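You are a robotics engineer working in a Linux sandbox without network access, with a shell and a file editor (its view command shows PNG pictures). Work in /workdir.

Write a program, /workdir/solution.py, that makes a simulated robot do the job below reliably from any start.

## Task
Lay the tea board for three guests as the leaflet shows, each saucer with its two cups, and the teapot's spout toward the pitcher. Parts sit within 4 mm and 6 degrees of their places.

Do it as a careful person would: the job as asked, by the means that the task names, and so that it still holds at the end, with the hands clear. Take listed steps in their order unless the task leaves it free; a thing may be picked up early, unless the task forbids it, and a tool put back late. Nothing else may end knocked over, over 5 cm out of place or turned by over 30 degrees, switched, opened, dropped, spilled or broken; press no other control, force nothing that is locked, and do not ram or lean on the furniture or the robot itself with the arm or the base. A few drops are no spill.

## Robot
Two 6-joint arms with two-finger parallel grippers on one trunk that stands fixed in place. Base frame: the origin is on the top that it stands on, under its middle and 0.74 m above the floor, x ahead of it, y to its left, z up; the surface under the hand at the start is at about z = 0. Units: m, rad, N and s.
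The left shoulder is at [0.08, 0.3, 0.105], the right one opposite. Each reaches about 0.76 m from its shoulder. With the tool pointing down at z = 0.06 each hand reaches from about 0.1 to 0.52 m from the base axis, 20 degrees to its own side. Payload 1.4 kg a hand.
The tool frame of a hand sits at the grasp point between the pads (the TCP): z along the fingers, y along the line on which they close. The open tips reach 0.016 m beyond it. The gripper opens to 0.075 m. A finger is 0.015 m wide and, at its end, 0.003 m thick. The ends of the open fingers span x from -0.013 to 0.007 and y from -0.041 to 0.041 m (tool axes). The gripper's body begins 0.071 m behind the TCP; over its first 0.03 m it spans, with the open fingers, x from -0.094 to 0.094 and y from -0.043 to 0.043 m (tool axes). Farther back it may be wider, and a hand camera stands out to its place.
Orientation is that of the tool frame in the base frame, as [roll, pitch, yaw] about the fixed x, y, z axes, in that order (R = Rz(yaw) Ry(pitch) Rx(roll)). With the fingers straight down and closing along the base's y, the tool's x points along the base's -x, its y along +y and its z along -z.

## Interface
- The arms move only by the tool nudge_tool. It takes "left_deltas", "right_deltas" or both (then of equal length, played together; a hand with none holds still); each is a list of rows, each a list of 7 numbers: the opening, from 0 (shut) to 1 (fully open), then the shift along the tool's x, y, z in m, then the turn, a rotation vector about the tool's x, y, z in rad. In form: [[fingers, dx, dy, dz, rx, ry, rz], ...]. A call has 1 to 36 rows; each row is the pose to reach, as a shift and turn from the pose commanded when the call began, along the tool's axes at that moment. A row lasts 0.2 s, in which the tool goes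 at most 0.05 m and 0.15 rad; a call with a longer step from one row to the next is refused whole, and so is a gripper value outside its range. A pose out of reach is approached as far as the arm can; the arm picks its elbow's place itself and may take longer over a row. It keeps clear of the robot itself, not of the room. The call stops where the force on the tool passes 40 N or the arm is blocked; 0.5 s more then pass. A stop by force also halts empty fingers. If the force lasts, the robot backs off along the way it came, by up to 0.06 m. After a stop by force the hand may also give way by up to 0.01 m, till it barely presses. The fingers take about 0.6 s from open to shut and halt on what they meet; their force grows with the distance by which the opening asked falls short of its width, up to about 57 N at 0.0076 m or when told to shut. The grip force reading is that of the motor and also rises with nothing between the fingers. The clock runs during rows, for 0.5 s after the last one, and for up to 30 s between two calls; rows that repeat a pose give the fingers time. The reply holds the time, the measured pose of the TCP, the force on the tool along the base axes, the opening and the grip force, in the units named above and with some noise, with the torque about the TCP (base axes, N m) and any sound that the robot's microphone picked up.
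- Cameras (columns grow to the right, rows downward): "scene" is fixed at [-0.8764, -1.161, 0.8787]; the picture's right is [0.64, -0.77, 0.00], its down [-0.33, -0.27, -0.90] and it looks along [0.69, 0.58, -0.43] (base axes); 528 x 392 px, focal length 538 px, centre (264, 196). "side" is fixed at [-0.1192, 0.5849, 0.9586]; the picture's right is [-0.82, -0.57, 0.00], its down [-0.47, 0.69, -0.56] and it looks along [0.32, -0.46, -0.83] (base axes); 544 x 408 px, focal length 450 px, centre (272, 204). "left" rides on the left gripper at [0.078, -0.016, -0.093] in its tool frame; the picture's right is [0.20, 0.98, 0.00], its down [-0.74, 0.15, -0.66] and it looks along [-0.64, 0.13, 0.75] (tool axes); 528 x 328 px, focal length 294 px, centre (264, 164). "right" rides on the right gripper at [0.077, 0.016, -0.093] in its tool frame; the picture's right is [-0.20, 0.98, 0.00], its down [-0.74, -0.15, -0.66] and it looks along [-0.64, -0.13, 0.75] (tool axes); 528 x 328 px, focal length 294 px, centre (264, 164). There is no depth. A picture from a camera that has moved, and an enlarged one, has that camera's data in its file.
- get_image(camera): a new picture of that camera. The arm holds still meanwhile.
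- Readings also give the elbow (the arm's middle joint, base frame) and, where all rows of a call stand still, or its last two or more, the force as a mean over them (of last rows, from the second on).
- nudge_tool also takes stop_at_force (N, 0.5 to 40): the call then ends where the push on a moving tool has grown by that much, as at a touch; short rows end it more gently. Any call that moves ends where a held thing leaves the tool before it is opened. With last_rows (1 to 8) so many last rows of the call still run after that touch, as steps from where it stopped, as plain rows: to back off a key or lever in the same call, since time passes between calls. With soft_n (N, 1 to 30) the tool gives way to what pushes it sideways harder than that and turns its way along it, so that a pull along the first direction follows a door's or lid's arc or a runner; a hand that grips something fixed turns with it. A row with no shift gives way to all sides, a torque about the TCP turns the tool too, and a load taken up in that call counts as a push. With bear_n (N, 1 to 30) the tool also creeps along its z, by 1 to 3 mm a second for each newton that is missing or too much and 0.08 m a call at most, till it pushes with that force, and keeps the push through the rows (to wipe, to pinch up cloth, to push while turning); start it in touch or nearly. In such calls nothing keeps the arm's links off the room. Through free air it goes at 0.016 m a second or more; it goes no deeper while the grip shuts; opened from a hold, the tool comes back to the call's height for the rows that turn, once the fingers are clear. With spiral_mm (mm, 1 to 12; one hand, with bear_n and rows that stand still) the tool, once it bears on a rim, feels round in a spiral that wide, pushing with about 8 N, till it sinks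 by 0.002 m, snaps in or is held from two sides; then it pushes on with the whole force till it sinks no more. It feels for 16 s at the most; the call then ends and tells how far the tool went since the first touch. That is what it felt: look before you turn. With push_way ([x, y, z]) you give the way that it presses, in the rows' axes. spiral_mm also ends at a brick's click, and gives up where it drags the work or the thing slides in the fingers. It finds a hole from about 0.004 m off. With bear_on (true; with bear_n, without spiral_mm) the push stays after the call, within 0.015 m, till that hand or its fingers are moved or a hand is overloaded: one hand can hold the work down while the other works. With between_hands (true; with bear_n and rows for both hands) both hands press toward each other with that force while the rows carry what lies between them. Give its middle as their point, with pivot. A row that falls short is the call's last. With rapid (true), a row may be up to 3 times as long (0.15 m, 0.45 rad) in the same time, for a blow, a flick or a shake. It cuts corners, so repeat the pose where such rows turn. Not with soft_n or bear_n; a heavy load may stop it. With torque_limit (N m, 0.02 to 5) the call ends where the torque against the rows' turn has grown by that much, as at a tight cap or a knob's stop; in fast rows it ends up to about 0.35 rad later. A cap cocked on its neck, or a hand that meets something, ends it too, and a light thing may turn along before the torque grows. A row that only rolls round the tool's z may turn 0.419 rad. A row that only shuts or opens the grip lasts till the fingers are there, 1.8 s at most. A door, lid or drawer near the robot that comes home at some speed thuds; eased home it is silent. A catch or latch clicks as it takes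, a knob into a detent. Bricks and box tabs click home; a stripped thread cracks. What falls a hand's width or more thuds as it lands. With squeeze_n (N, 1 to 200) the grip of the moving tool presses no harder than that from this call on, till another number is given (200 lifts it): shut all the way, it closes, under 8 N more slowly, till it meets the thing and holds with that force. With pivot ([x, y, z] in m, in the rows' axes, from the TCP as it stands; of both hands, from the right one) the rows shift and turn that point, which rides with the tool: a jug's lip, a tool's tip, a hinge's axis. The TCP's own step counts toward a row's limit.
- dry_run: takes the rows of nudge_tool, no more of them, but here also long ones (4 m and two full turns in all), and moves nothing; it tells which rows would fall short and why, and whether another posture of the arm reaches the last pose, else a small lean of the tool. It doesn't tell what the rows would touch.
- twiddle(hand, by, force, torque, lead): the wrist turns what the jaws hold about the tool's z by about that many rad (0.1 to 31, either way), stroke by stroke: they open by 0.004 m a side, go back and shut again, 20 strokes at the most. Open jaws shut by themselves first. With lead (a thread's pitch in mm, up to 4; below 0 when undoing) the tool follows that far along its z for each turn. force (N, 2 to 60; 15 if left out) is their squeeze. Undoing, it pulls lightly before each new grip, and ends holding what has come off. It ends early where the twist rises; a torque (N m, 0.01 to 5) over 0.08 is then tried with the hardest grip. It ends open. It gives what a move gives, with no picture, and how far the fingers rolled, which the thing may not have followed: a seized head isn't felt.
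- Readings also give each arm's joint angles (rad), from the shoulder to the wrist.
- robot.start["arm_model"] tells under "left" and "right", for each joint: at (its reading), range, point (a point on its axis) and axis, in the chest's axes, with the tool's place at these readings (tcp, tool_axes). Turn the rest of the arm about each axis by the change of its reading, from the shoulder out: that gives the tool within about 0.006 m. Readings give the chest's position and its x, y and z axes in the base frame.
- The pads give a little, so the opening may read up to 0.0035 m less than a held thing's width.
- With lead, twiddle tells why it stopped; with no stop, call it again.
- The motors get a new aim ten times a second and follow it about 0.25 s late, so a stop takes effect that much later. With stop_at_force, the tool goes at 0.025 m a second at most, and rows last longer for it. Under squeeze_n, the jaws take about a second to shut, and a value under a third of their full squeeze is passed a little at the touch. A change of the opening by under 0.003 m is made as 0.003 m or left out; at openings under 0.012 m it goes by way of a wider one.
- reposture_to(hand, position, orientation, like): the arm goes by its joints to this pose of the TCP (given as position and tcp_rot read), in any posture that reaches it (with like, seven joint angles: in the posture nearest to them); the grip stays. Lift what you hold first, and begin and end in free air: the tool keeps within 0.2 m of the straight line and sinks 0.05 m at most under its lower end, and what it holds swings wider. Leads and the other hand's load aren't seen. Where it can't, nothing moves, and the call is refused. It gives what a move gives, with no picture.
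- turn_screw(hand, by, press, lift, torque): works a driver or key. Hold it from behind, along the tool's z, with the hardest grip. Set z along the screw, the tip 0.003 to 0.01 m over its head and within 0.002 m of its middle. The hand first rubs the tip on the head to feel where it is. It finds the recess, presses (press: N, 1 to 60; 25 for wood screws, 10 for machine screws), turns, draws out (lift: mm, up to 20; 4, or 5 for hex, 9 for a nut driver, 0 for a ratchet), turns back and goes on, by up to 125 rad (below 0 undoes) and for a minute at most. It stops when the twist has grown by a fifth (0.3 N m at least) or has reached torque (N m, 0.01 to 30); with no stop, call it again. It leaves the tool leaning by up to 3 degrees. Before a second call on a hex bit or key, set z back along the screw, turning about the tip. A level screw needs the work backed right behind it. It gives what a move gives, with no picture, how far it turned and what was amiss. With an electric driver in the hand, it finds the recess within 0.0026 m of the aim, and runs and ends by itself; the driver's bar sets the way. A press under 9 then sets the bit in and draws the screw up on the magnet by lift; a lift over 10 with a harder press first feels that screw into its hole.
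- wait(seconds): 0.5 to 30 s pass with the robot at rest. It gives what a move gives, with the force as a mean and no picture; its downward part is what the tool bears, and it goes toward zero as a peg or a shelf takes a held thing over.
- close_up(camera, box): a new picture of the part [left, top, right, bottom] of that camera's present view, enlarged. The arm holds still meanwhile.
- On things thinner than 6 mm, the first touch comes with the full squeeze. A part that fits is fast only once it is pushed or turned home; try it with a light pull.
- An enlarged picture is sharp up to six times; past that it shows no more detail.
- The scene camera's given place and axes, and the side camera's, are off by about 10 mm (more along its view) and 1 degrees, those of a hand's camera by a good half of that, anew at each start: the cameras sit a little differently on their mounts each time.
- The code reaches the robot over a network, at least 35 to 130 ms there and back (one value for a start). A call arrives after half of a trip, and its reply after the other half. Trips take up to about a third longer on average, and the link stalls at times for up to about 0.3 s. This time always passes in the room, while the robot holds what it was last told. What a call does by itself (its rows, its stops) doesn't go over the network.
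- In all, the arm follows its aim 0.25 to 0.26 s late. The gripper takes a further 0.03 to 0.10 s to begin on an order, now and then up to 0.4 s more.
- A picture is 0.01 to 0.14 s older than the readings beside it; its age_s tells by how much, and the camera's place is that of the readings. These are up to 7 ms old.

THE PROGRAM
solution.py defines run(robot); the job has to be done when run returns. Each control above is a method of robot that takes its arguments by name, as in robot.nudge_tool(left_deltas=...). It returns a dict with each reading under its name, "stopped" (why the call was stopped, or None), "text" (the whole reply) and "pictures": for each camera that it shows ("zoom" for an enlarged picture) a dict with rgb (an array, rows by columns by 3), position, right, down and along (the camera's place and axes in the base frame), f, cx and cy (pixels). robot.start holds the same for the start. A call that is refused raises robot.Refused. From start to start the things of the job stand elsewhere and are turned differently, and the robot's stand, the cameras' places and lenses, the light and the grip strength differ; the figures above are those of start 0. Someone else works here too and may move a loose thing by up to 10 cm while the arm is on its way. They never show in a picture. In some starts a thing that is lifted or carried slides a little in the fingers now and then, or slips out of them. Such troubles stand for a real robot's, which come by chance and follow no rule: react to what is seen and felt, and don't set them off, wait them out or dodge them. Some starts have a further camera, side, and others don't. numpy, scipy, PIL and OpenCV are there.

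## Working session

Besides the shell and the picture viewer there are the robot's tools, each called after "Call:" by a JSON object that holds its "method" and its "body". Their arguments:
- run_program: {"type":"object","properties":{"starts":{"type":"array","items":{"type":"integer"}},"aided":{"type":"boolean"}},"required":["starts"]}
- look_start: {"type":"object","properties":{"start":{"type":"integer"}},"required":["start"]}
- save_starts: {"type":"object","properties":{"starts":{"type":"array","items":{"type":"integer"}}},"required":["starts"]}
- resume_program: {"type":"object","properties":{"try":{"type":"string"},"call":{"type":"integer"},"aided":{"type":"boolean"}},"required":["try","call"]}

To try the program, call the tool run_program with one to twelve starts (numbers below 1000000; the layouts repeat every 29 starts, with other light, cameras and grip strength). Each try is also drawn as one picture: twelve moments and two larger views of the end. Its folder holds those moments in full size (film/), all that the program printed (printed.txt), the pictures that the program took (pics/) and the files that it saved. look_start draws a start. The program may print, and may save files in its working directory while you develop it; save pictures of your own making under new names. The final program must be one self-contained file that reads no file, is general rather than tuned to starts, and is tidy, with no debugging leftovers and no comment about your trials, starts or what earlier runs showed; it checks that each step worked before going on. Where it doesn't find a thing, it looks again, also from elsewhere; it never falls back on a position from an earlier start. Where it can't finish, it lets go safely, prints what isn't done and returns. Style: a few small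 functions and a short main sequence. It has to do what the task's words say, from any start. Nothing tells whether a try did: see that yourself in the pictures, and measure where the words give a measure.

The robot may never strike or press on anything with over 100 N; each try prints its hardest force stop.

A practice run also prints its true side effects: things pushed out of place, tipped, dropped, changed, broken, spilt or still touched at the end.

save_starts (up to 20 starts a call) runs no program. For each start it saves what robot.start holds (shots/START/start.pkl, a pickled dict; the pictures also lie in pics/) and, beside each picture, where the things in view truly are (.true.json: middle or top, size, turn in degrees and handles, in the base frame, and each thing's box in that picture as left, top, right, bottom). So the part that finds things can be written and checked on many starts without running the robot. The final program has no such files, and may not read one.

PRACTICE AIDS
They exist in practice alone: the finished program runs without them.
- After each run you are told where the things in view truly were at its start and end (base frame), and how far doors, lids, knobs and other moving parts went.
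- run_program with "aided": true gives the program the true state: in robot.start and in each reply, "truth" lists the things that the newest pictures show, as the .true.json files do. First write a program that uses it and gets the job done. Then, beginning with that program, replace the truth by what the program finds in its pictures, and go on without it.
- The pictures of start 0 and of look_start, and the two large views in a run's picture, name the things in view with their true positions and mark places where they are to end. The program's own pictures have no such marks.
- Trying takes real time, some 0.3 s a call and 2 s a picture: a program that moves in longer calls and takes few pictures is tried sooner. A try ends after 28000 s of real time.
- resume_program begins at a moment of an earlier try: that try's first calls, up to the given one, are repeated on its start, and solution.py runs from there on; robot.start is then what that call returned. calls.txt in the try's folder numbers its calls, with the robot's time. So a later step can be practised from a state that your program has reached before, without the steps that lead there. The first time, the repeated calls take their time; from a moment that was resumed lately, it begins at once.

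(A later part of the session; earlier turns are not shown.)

```bash
cd /workdir/dev; cat hooks.py mk.py ed.py s9.py top.py ov.py replay.py
```

```text
# ---------------------------------------------------------------- development hooks
import pickle, time, traceback
np.set_printoptions(precision=1, suppress=True, linewidth=200)
cv2.setNumThreads(1)
DEV = dict(calls=0, t=0.0, log=None, tracks=[])


def say(*a):
    if DEV["log"] is None: DEV["log"] = open("log.txt", "w")
    if DEV["tracks"]: print("      see", *DEV["tracks"], file=DEV["log"]); DEV["tracks"].clear()
    if a != ("",): print(f"[{DEV['calls']} {DEV['t']:.0f}s]", *a, flush=True, file=DEV["log"])


def mmdeg(T): return step_of(T) / spread(MM, DEG)
def short(n): return "".join(w[0] for w in n.split()) if " " in n else n
def tilt_of(G): return round(np.arctan2(-G[2, 0], -G[2, 2]) / DEG)


def note(tag, *a):
    if tag == "track":
        v, t, f = a; ok = not (f.hits < 0.5 or f.fill < 0.12 or f.surprise > 40)
        DEV["tracks"].append(f"{'' if ok else '!'}{short(t.name)}:{f.count}/{f.hits:.2f}/{f.fill:.1f}/{f.surprise:.0f}")
    elif tag == "play":
        arm, steps, options, r = a
        if r["stopped"] or "spiral_mm" in options or "reach" in r["text"]: say("STOP", r["stopped"], "|", [l for l in r["text"].split("\n") if not l.startswith(("left_", "right_", "time", "chest"))])
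    elif tag == "plan":
        t, here, there, m = a
        say("PLAN", t.name, f"{m.cost:.1f}", m.arm.side, "tilt", tilt_of(t.pose @ m.pick), tilt_of((t.target if m.spot is None else m.spot) @ m.grip), "at", t.pose[:3, 3] * 1e3, "" if m.spot is None else ("spot", m.spot[:2, 3] * 1e3))
    elif tag == "route":
        if a[2] < 0.02: say("route tight", len(a[1]))
    elif tag == "grasp":
        arm, t, m = a; say("grasp", mmdeg(inv(t.pose @ m.pick) @ arm.pose))
    elif tag in ("lower", "lowered", "felt", "release"):
        arm, t, h = a; say(tag, mmdeg(inv(h @ t.local) @ arm.pose @ t.local), "F", np.array(DEV["last"][arm.side + "_ft_force"]), f"gap {arm.gap * 1e3:.1f}")
    elif tag == "placed":
        arm, t, seen = a; say("PLACED" if t.placed else "PUT", t.name, seen, mmdeg(inv(t.target) @ t.pose))
    elif tag == "trouble": say("TROUBLE", a[0].name, a[1])
    elif tag == "find" and DEV["calls"] > 70: say("find", a[1].name, f"{a[2]:.2f}", a[3], a[4], a[5][:3, 3] * 1e3)


class Recorder:
    def __init__(self, robot):
        self.robot, self.start, self.Refused = robot, robot.start, robot.Refused
        self.file = open("rec.pkl", "wb"); self.dump("start", {}, robot.start)
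    def dump(self, name, kw, r):
        light = dict(r, pictures={c: {k: v for k, v in p.items() if k != "rgb"} for c, p in r.get("pictures", {}).items()})
        pickle.dump((name, kw, light), self.file); self.file.flush()
    def __getattr__(self, name):
        def call(**kw):
            if DEV["tracks"]: say("")
            r = getattr(self.robot, name)(**kw); DEV["calls"] += 1; DEV["t"] = r.get("time", DEV["t"])
            if name != "get_image": DEV["last"] = r
            self.dump(name, kw, r); return r
        return call


def dump_look(job, arm, seen={}):
    if "looks" not in DEV: DEV["looks"] = open("looks.pkl", "wb")
    pickle.dump(dict(call=DEV["calls"], side=arm.side, q=arm.q, gap=arm.gap, mount=arm.camera.local, camera=arm.camera.pose, hue=arm.table_hue, load=arm.load and arm.load.name, poses={t.name: t.pose for t in job.world.known()}, seen={t.name: v for t, v in seen.items()}), DEV["looks"]); DEV["looks"].flush()


plain_look = Job.look
def dumped_look(job, arm, *a, **k):
    out = plain_look(job, arm, *a, **k); dump_look(job, arm, out[1]); return out
Job.look = dumped_look
plain_run = run
def run(robot):
    t0 = time.time()
    try: plain_run(Recorder(robot))
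    except Exception: say(traceback.format_exc()); print("CRASH", traceback.format_exc()[-200:])
    say("END real", round(time.time() - t0), "cpu", round(time.process_time()))
import glob,sys
def source(*extra): return ''.join(open(f).read() for f in sorted(glob.glob('/workdir/dev/src/p*.py'))+['/workdir/dev/'+e for e in extra]).rstrip()+'\n'
if __name__=='__main__':
    open('/workdir/dev/core.py','w').write(source())
    if len(sys.argv)>1: open('/workdir/solution.py','w').write(source(*[a for a in sys.argv[1:] if a!='final']))
def sub(f,*pairs):
    p='/workdir/dev/'+(f if '/' in f or f.endswith('.py') else [x for x in __import__('glob').glob('/workdir/dev/src/'+f+'_*.py')][0][13:]); s=open(p).read()
    for a,b in zip(pairs[::2],pairs[1::2]):
        assert s.count(a)==1,(s.count(a),a); s=s.replace(a,b)
    open(p,'w').write(s)
def between(f,a,b,new):
    p=__import__('glob').glob('/workdir/dev/src/'+f+'_*.py')[0]; s=open(p).read(); i=s.index(a); j=s.index(b,i) if b else len(s); open(p,'w').write(s[:i]+new+s[j:])
from s1 import *
def world(i):
    P=pickle.load(open(f'poses/{i}.pkl','rb')); robot=type('R',(),dict(start=load(i))); W=World(); arms=[Arm(robot,W.filter,h) for h in('left','right')]
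    for A in arms: A.foot.local,A.chain.errors,A.camera.local=P[A.side]
    for n,t in W.things.items():
        if n in P: t.local,t.known=P[n],True
    W.fixtures.append((LEAFLET,P['leaflet'])); return W,arms
def tilt(G): return round(np.arctan2(-G[2,0],-G[2,2])/DEG)
if __name__=='__main__':
  for i in map(int,sys.argv[1:]):
    W,arms=world(i); t0=time.time(); out=[]
    for t in list(W.things.values())[1:]:
        for k in range(3):
            if not t.known: break
            NOTES.clear()
            try: m=plan_move(W,arms,t)
            except Failed:
                n=NOTES[-1]; r=min(np.linalg.norm((t.pose-A.base)[:2,3]) for A in arms)
                out.append(f'!{t.name}(here {min(c.min() for c in n[2].values()):.1f} there {min(c.min() for c in n[3].values()):.1f} r={r:.2f})'); break
            if m.spot is not None or m.cost>1.8 or len(sys.argv)==2: out.append(f"{t.name}{'>' if m.spot is not None else ':'}{m.arm.side[0]}{m.cost:.1f}/{tilt(t.pose@m.pick)},{tilt((t.target if m.spot is None else m.spot)@m.grip)}")
            if m.spot is None: break
            t.local=m.spot
        t.local,t.known=t.target,True
    print(i,round(time.time()-t0),'s',' '.join(out),flush=True)
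from s9 import *
def top(W,focus=None,clouds=(),label=''):
    S=520; im=np.full((int(.85*S),int(1.4*S),3),235,'u1'); px=lambda P:np.c_[(.7-P[:,1])*S,(.8-P[:,0])*S].astype(np.int32)
    for sh,T in W.solids():
        for l in sh.lumps: P=moved(T,l); c=int(200-min(P[:,2].max(),.15)*1100); cv2.fillConvexPoly(im,cv2.convexHull(px(P)),(255,0,0) if focus is not None and sh is focus.shape and np.allclose(T,focus.pose) else (c,c,c))
    for P in clouds:
        for p,z in zip(px(P),P[:,2]): cv2.circle(im,tuple(p.tolist()),1,(0,int(np.clip(z*1500,0,255)),255),-1)
    cv2.putText(im,label,(5,20),0,.6,(0,0,0),2); return im
def upto(i,name):
    W,arms=world(i)
    for t in list(W.things.values())[1:]:
        if t.name==name: return W,arms,t
        t.local,t.known=t.target,True
if __name__=='__main__':
    ims=[]
    for a in sys.argv[1:]:
        i,n=a.split(':'); W,arms,t=upto(int(i),n.replace('_',' ')); ims.append(top(W,t,label=a)); print(a,t.pose[:2,3],heading(t.pose)/DEG)
    Image.fromarray(mont(ims,2)).save('a.png')
"""ov.py run call[:thing]... : overlays from looks.pkl, enlarged round a thing"""
import sys,pickle,types; from core import *; from mont import mont,Image; from replay import records,files
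def looks(run):
    f=open(f'{run}/looks.pkl','rb'); out={}
    while True:
        try: l=pickle.load(f); out[l['call']]=l
        except EOFError: return out
def scene(run,l,R):
    W=World(); p=dict(next(iter(R[l['call']][2]['pictures'].values())),rgb=np.array(Image.open(files(run)[l['call']]))[...,:3])
    arm=types.SimpleNamespace(q=l['q'],gap=l['gap'],table_hue=l['hue'],camera=types.SimpleNamespace(pose=l['camera'],local=l['mount']))
    for n,T in l['poses'].items(): W.things[n].local,W.things[n].known=T,True
    return W,View(arm,p)
def draw(W,v,focus=None,size=640,marks=True):
    back=inv(v.arm.camera.pose); c,s=np.zeros(2),size/528; h=int(size*328/528)
    if focus:
        t=W.things[focus]; u=v.pixels(moved(back@t.pose,t.shape.skin)); w=np.ptp(u,axis=0).max()*1.25+20; s=size/w; c=(u.min(0)+u.max(0))/2-w/2; h=size
    g=(v.rgb/max(np.percentile(v.rgb,99),60)).clip(0,1)**0.6*255
    im=cv2.warpAffine(g.astype('u1'),np.array([[s,0,-c[0]*s],[0,s,-c[1]*s]]),(size,h),flags=cv2.INTER_CUBIC)
    for t in W.known() if marks else []:
        T=back@t.pose
        if not v.contains(moved(T,t.shape.skin)).any(): continue
        for u in (v.pixels(moved(T,v.edges(t.shape,T,W.screens(v,t))[0]))-c)*s: cv2.circle(im,(int(u[0]*16),int(u[1]*16)),14,(255,255,0) if t.name==focus else (0,255,255),-1,cv2.LINE_AA,4)
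    return im
if __name__=='__main__':
    run='/workdir/runs/'+sys.argv[1]; L=looks(run); R=records(run); ims=[]
    for a in sys.argv[2:]:
        c,_,f=a.partition(':'); raw=c.endswith('r'); c=min(L,key=lambda k:abs(k-int(c.rstrip('r')))); im=draw(*scene(run,L[c],R),f.replace('_',' ') or None,marks=not raw); cv2.putText(im,str(c),(5,20),0,.7,(255,0,255),2); ims.append(im)
    Image.fromarray(mont(ims,2 if len(ims)<5 else 3)).save('a.png')
"""Replays a run with its own solution.py (or with core.py + hooks if 'new'), dumping the looks."""
import sys,os,pickle,importlib.util,numpy as np
from PIL import Image
class Done(BaseException): pass
def records(run):
    f=open(f'{run}/rec.pkl','rb'); out=[]
    while True:
        try: out.append(pickle.load(f))
        except EOFError: return out
import functools,glob
@functools.cache
def files(run):
    F=sorted((f for f in glob.glob(f'{run}/pics/*.png') if '/000_' not in f),key=lambda f:int(os.path.basename(f).split('_')[0]))
    return dict(zip([k for k,r in enumerate(records(run)) if r[0] in('get_image','close_up')],F))
def with_pics(run,k,r):
    for c,p in r.get('pictures',{}).items(): p['rgb']=np.array(Image.open(files(run)[k] if k else f'{run}/pics/000_{c}.png'))[...,:3]
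    return r
class Stub:
    Refused=Done
    def __init__(s,run,last=None): s.run,s.R,s.k=run,records(run)[:last],0; s.start=with_pics(run,0,s.R[0][2])
    def __getattr__(s,name):
        def call(**kw):
            s.k+=1
            if s.k>=len(s.R) or s.R[s.k][0]!=name: print('replay ends at',s.k,name); raise Done
            r=s.R[s.k][2]; return with_pics(s.run,s.k,dict(r,pictures={c:dict(p) for c,p in r.get('pictures',{}).items()}))
        return call
def module(path):
    spec=importlib.util.spec_from_file_location('sol',path); m=importlib.util.module_from_spec(spec); sys.modules['sol']=m; spec.loader.exec_module(m); return m
if __name__=='__main__':
    run=os.path.abspath(sys.argv[1]); m=module(run+'/solution.py'); stub=Stub(run); f=open(run+'/looks.pkl','wb'); look=m.Job.look
    def dumped(job,arm,*a,**k):
        out=look(job,arm,*a,**k); pickle.dump(dict(call=stub.k,side=arm.side,q=arm.q,gap=arm.gap,mount=arm.camera.local,camera=arm.camera.pose,hue=arm.table_hue,load=arm.load and arm.load.name,poses={t.name:t.pose for t in job.world.known()},seen={t.name:v for t,v in out[1].items()}),f); return out
    m.Job.look=dumped; m.note=lambda *a:None
    try: m.plain_run(stub)
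    except Done: pass
```

View /workdir/start0/pics/000_side.png

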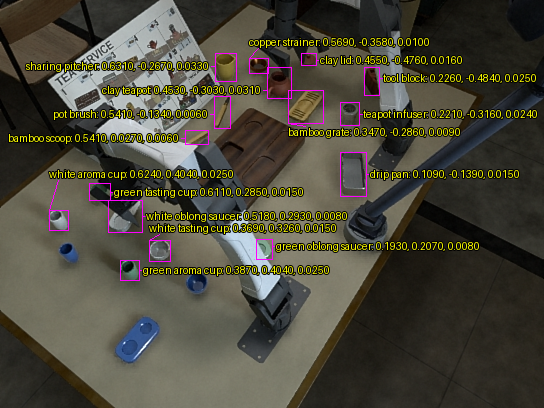

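```bash
cd /workdir; ls runs runs/018_start1; cut -c1-220 runs/018_start1/log.txt | head -150
```

```text
runs:
003_start4
004_start0
005_start0
006_start0
006_start1
006_start2
006_start3
007_start2
008_start0
009_start0
009_start13
010_start13
011_start0
011_start3
012_start1
012_start10
012_start11
012_start12
012_start13
012_start2
012_start4
012_start5
012_start7
012_start9
013_start14
013_start15
013_start16
013_start17
013_start18
013_start19
013_start20
013_start21
013_start22
013_start23
013_start6
013_start8
014_start24
014_start25
014_start26
014_start27
014_start28
015_start0
015_start6
015_start9
016_start0
016_start6
016_start9
017_start0
018_start1
018_start2
019_start1
019_start13
020_start0

runs/018_start1:
calls.txt
film
film.png
looks.pkl
pics
printed.txt
rec.pkl
solution.pycut: runs/018_start1/log.txt: No such file or directory
```

```bash
cd /workdir; cut -c1-200 runs/018_start1/printed.txt | head -150
```

```text
      see board:147/0.88/0.9/11 board:484/0.92/0.6/7 board:591/0.89/1.0/7 board:304/0.87/1.0/4 board:654/0.88/0.8/9 board:686/0.92/0.8/2 board:200/0.85/0.8/7 board:805/0.90/0.8/5 board:275/0.88/0.8/3 
[44 61s] PLAN pan 1.1 right tilt 20 20 at [ 216.2 -388.6   -0.1] 
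      see block:143/0.82/1.0/4 grate:462/0.93/0.9/7 pitcher:121/0.83/0.9/12 teapot:184/0.87/1.0/1 pan:270/0.88/0.9/3
[46 95s] 
      see pan:317/0.86/0.8/8 block:133/0.87/1.0/4 grate:373/0.93/0.9/4 pitcher:125/0.85/0.9/8 teapot:137/0.83/1.0/5 infuser:91/0.62/0.4/3
[48 96s] 
[49 98s] grasp [ 0.1 -1.5  0.8 -0.1 -0.2  0.3]
      see board:442/0.77/0.4/9 pan:330/0.65/0.5/3 scoop:243/0.88/0.8/9
[54 108s] 
      see board:408/0.72/0.4/5 pan:329/0.78/0.5/4 scoop:254/0.88/0.8/15
[56 109s] 
      see board:437/0.82/0.5/6 pan:331/0.77/0.5/1 scoop:249/0.88/0.8/7
[58 110s] 
[61 113s] lower [-0.4 -0.4 18.8 -0.2  0.3 -0. ] F [-2.6 -1.1 -2.3] gap 57.6
[62 114s] lowered [-0.3 -0.6 11.8 -0.2  0.3 -0. ] F [0.5 1.2 0.3] gap 57.6
[63 115s] lowered [ 0.2 -0.3  0.  -0.1  0.1 -0.1] F [2.  1.  7.9] gap 57.6
      see board:513/0.78/0.7/7 pan:334/0.71/0.5/1 scoop:223/0.93/0.8/5
[64 115s] release [-0.3  0.3  0.3  0.   0.2  0.1] F [2.  1.  7.9] gap 57.6
      see board:574/0.83/0.9/8 pan:269/0.80/0.3/5 scoop:226/0.87/1.0/4
[67 118s] PLACED pan True [ 0.4  0.   1.4 -1.2 -1.  -0.2]
[67 118s] PLAN grate 1.1 right tilt -15 -14 at [ 348.8 -355.2   -0.2] 
      see board:286/0.92/0.9/13 teapot:215/0.91/0.9/10 !brush:29/1.00/0.0/1 grate:328/0.91/0.9/0
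[69 122s] 
      see grate:414/0.89/0.9/1 board:198/0.90/0.8/2 teapot:150/0.89/1.0/1 !brush:24/0.98/0.0/1
[71 124s] 
[72 125s] grasp [ 0.9  0.8  0.5  0.1  0.2 -0.1]
      see board:458/0.76/0.8/10 grate:428/0.84/0.9/3 pan:29/0.96/0.1/3 brush:132/0.92/0.9/7 scoop:52/0.95/0.8/2
[77 137s] 
      see board:421/0.70/0.9/6 grate:434/0.85/0.9/2 brush:111/0.94/0.8/6 scoop:64/0.97/0.8/3
[79 138s] 
      see board:406/0.77/0.9/7 grate:433/0.85/0.9/0 brush:111/0.94/0.8/6 scoop:66/0.96/0.8/3
[81 139s] 
[84 142s] lower [ 0.4  0.2  8.   0.2 -0.1  0.2] F [ 2.6  0.7 -1.1] gap 57.6
[85 143s] lowered [-0.3  0.1  2.1  0.3  0.2  0.2] F [-0.2  0.5  1.8] gap 57.6
      see board:389/0.78/0.9/12 grate:442/0.82/0.9/6 brush:110/0.95/0.8/5 scoop:68/0.93/0.8/3
[86 143s] release [-1.3 -0.   2.6  0.3  0.6  0.3] F [-0.2  0.5  1.8] gap 57.6
      see board:487/0.75/0.8/3 grate:344/0.92/1.0/6 brush:89/0.92/0.9/4 scoop:41/0.95/0.8/1
[89 146s] PUT grate True [-2.5  0.2  1.7  0.3  3.1  0.5]
[89 146s] PLAN grate 1.2 right tilt -22 -19 at [414.3 -68.1  36.4] 
      see board:421/0.76/0.8/7 scoop:84/0.99/0.8/3 brush:50/0.95/0.9/1 grate:473/0.85/0.9/4
[91 148s] 
      see board:385/0.69/0.8/15 grate:554/0.84/0.9/9 !pan:52/0.90/0.0/1 scoop:105/0.98/0.8/6 brush:43/0.93/0.8/2 gs:55/0.98/0.9/11
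[93 149s] 
[94 151s] grasp [ 0.1  0.6 -0.3  0.3  0.4  0.1]
      see board:411/0.73/0.8/5 grate:574/0.75/0.8/1 scoop:106/0.99/0.8/4 brush:72/0.94/0.8/2 gs:51/0.97/0.9/8
[98 155s] 
      see board:405/0.74/0.8/4 grate:573/0.78/0.8/0 scoop:107/0.99/0.8/4 brush:77/0.92/0.8/2 gs:43/0.96/0.9/4
[100 156s] 
      see !board:392/0.75/0.0/3 grate:575/0.78/0.8/0 scoop:111/0.98/0.8/4 brush:76/0.91/0.8/1 gs:24/1.00/0.8/1
[102 157s] 
[106 160s] lower [-0.4  0.4  7.7  0.1 -0.   0. ] F [ 0.2 -0.3 -1.3] gap 57.9
[107 162s] lowered [ 1.3  0.4  1.3 -0.1  0.1 -0.2] F [-4.4 -1.4 -0.9] gap 57.9
      see !board:369/0.65/0.0/7 grate:566/0.77/0.8/0 scoop:114/0.98/0.8/11 brush:76/0.90/0.8/1
[108 162s] release [ 0.8  0.2  1.  -0.2  0.1 -0.1] F [-4.4 -1.4 -0.9] gap 57.9
      see board:408/0.78/0.8/17 grate:502/0.82/0.9/7 scoop:82/0.99/0.8/5 brush:54/0.95/0.9/1 gs:138/0.91/0.9/4
[111 164s] PLACED grate True [ 0.6  0.2 -1.4 -0.1  1.4 -0.2]
[111 164s] PLAN teapot 0.8 right tilt 20 19 at [ 455.9 -368.4    0.1] 
      see board:282/0.92/0.9/12 strainer:154/0.85/1.0/1 !teapot:238/0.10/0.0/30
[113 169s] TROUBLE teapot it is not where it was
      see pitcher:121/0.53/1.0/16 board:112/0.91/0.9/4 strainer:180/0.91/0.7/2
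[115 173s] find teapot 0.69 False False [ 360.6 -369.5   -0.9]
[115 173s] PLAN teapot 0.8 right tilt 20 19 at [ 360.9 -369.8   -0. ] 
      see board:353/0.91/0.9/6 pitcher:76/0.63/0.7/2 teapot:292/0.93/0.8/3
[117 177s] 
      see teapot:317/0.87/0.9/11 board:342/0.90/1.0/17 pitcher:65/0.62/0.4/8
[119 179s] 
[120 181s] grasp [ 0.3 -0.2  0.6 -0.1 -0.1 -0. ]
      see board:248/0.96/0.7/10 teapot:291/0.81/0.9/2 grate:274/0.91/0.8/7 scoop:62/0.72/0.9/1 brush:97/0.93/0.6/3
[124 188s] 
      see board:257/0.97/0.7/9 teapot:292/0.82/0.9/0 grate:279/0.86/0.5/5 scoop:82/0.80/0.9/2 brush:98/0.96/0.6/3
[126 189s] 
      see board:264/0.97/0.7/5 teapot:293/0.84/0.9/0 grate:288/0.83/0.5/4 scoop:75/0.80/0.8/0 brush:95/0.96/0.6/2
[128 190s] 
[130 192s] lower [-0.5  0.1  7.3  0.2  0.1  0.1] F [-0.6 -0.6 -2.1] gap 51.2
[131 193s] lowered [-0.8  0.4  2.4  0.1  0.2 -0. ] F [ 0.   0.6 -0.3] gap 51.2
[132 210s] STOP None | ["right joints allow a turn about the tool's z of: [1.745, -2.443]", 'the right tool went since the first touch: [0.0001, 0.0, -0.0001]']
[132 210s] felt [ 0.8  2.4 -0.8  0.9  0.5 -0.3] F [0.4 0.9 4.2] gap 51.2
      see board:262/0.94/0.7/16 teapot:298/0.84/0.9/14 grate:291/0.85/0.5/3 scoop:79/0.85/0.8/2 brush:111/0.95/0.6/8
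[133 210s] release [-0.4  1.8 -0.3  0.6  0.5 -0.1] F [0.4 0.9 4.2] gap 51.2
      see board:229/0.98/0.9/6 teapot:300/0.90/0.9/4 grate:142/0.90/0.2/3 scoop:75/0.85/0.9/0 brush:123/0.95/0.7/3
[136 213s] PLACED teapot True [-0.5  0.  -0.2 -0.3  0.3  0.3]
[136 213s] PLAN infuser 0.8 right tilt 20 20 at [ 332.7 -592.9   -0. ] 
      see lid:100/0.96/1.0/1 infuser:176/0.85/0.2/2
[138 218s] 
      see infuser:202/0.80/0.2/4 lid:45/0.94/1.0/2
[140 220s] 
[142 222s] grasp [ 0.5 -0.6  1.1 -0.2 -0.2 -0.3]
      see board:175/0.97/0.8/5 infuser:197/0.66/0.4/2 teapot:217/0.88/0.8/1 !grate:42/0.99/0.1/0 scoop:75/0.73/0.9/1 brush:165/0.94/0.7/9
[147 232s] 
      see board:200/0.96/0.9/8 infuser:198/0.64/0.4/0 teapot:215/0.89/1.0/11 !grate:64/0.93/0.1/3 scoop:78/0.66/0.9/1 brush:160/0.94/0.6/9
[149 233s] 
      see board:191/0.96/0.9/3 infuser:197/0.69/0.4/0 teapot:213/0.88/0.9/1 !grate:62/0.94/0.1/1 scoop:77/0.71/0.9/0 brush:156/0.93/0.6/8
[151 234s] 
[152 235s] lower [-0.3  0.2 46.8  0.2 -0.  -0.2] F [1.8 1.4 0.6] gap 51.2
[153 236s] lowered [-0.8  0.4 37.4 -0.2 -0.  -0.2] F [1.5 0.8 1. ] gap 51.2
[154 238s] lowered [0.1 1.  5.6 0.1 0.4 0. ] F [3.8 2.9 3.1] gap 51.2
      see board:253/0.97/0.8/5 teapot:234/0.72/0.8/1 infuser:141/0.80/0.3/4 grate:216/0.91/0.3/1 !pan:26/0.81/0.0/0 scoop:23/0.86/0.5/0 brush:129/0.92/0.5/6
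[155 238s] release [-0.4  1.5  5.3  0.2  0.4 -0. ] F [3.8 2.9 3.1] gap 51.2
      see board:195/0.97/0.9/5 teapot:159/0.88/0.7/9 infuser:147/0.87/0.4/7 grate:69/0.99/0.2/1 scoop:60/0.78/0.8/1 brush:159/0.95/0.6/9
[158 241s] PLACED infuser True [-1.1  2.8  1.5 -0.3 -0.5 -0.1]
[158 241s] PLAN lid 0.9 right tilt 25 24 at [ 516.5 -558.6    0. ] 
      see strainer:185/0.88/0.9/1 lid:131/0.90/1.0/0
[160 245s] 
      see lid:137/0.90/1.0/4 strainer:154/0.83/1.0/3
[162 246s] 
[163 248s] grasp [-0.9 -0.8 -1.2 -0.1 -0.  -0.1]
      see board:165/0.96/0.9/4 lid:119/0.79/1.0/1 teapot:187/0.80/0.8/5 infuser:100/0.83/0.2/5 grate:45/0.95/0.2/1 scoop:55/0.68/0.8/0
[168 256s] 
      see board:203/0.98/0.9/3 lid:117/0.79/1.0/0 teapot:202/0.75/0.9/1 !infuser:89/0.78/0.1/2 grate:57/0.98/0.2/2 scoop:38/0.81/0.8/0
[170 257s] 
      see board:205/0.98/0.9/3 lid:116/0.81/1.0/0 teapot:195/0.74/0.9/2 !infuser:91/0.71/0.1/1 grate:54/0.98/0.2/1 scoop:29/0.70/0.8/0
[172 258s] 
[175 261s] lower [-0.5  0.4 10.2 -0.   0.1  0.2] F [1.4 1.1 2.8] gap 14.1
[176 262s] lowered [-3.6  9.3  8.5  2.3  0.9 -0. ] F [ 2.5  1.9 10. ] gap 14.1
[177 275s] STOP stopped in row 1 (right hand): it sank and bears again, or is held from two sides; the commanded pose is now the measured one | ["right joints allow a turn about the tool's z of: [2.09
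[177 275s] felt [ 0.7  1.1  2.9 -0.3  0.3  0.2] F [2.5 1.4 3. ] gap 14.1
[178 276s] lowered [-0.1  0.2  1.9  0.2  0.2  0.3] F [1.8 0.1 9.2] gap 14.1
      see board:210/0.98/0.9/8 lid:116/0.85/1.0/1 teapot:205/0.79/0.9/6 !infuser:61/0.55/0.0/11 grate:94/0.90/0.2/2
[179 276s] release [0.5 0.5 2.4 0.2 0.  0.2] F [1.8 0.1 9.2] gap 14.1
      see board:129/0.97/0.9/1 lid:132/0.85/1.0/4 teapot:163/0.77/1.0/8 !infuser:51/0.69/0.0/2 grate:30/0.86/0.2/0 scoop:52/0.78/0.8/0
[182 278s] PUT lid True [-0.6 -1.2  2.2  0.7 -0.1  0.1]
[182 278s] PLAN lid 0.9 right tilt 30 29 at [417.1 -68.1 107.8] 
      see board:139/0.98/0.9/2 teapot:72/0.73/0.9/8 !infuser:53/0.68/0.1/7 scoop:81/0.94/0.7/2 lid:132/0.81/1.0/1
[184 281s] 
      see board:152/0.95/0.9/4 lid:140/0.88/1.0/10 teapot:128/0.74/0.9/9 !infuser:53/0.47/0.0/4 scoop:75/0.93/0.7/4
[186 282s] 
[187 284s] grasp [-0.5 -0.6 -0.9 -0.3 -0.2 -0.4]
      see board:115/0.95/0.9/2 lid:124/0.83/1.0/0 teapot:183/0.75/0.7/9 infuser:104/0.74/0.2/10 !grate:23/0.96/0.1/0 scoop:26/0.71/0.8/1
[191 289s] 
      see board:134/0.96/0.9/1 lid:124/0.82/1.0/0 teapot:190/0.75/0.8/6 infuser:101/0.74/0.1/3 !grate:21/0.88/0.1/0
[193 290s] 
      see board:152/0.98/0.9/7 lid:126/0.79/1.0/0 teapot:201/0.76/0.9/7 !infuser:89/0.66/0.1/5 grate:26/0.94/0.1/2 scoop:28/0.75/0.6/1
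[195 291s] 
[197 293s] lower [-0.2  0.2 10.3  0.2  0.1 -0.2] F [2.4 2.  0.6] gap 13.8
[198 294s] lowered [-4.4  9.8  7.8  2.1  1.1  0.1] F [1.6 2.6 6.7] gap 13.8
[199 300s] STOP stopped in row 1 (right hand): it sank and bears again, or is held from two sides; the commanded pose is now the measured one | ["right joints allow a turn about the tool's z of: [2.09
[199 300s] felt [-2.6  5.1  2.9  1.1  0.4  0.2] F [ 0.1 -0.1  1. ] gap 13.8
[200 301s] lowered [-2.5  4.9  2.   1.1  0.5  0. ] F [-3.4 -2.8 -0.9] gap 13.8
      see board:135/0.98/0.9/5 lid:125/0.84/0.9/32 teapot:193/0.57/0.9/19 !infuser:82/0.66/0.1/4 grate:27/0.88/0.1/4 scoop:28/0.86/0.5/0
[201 301s] release [-2.5  4.4  2.3  0.3 -0.   0.1] F [-3.4 -2.8 -0.9] gap 13.8
      see board:70/0.99/0.9/3 lid:129/0.90/1.0/24 teapot:123/0.71/1.0/5 !infuser:51/0.69/0.0/1 scoop:47/0.77/0.7/1
[204 304s] PLACED lid True [-1.2 -0.4  0.5  1.1  0.1  0.1]
[204 304s] PLAN pitcher 0.9 right tilt 0 0 at [ 340.  -493.3    0.2] 
      see pitcher:204/0.55/0.8/4
[206 308s] TROUBLE pitcher it has moved
[206 308s] PLAN pitcher 0.8 right tilt 15 15 at [ 340.7 -494.8   -0. ] 
      see pitcher:190/0.68/0.7/9
[208 310s] TROUBLE pitcher it has moved
[208 310s] PLAN pitcher 0.8 right tilt 15 15 at [ 338.6 -494.     0.2] 
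      see pitcher:188/0.68/0.6/3
```

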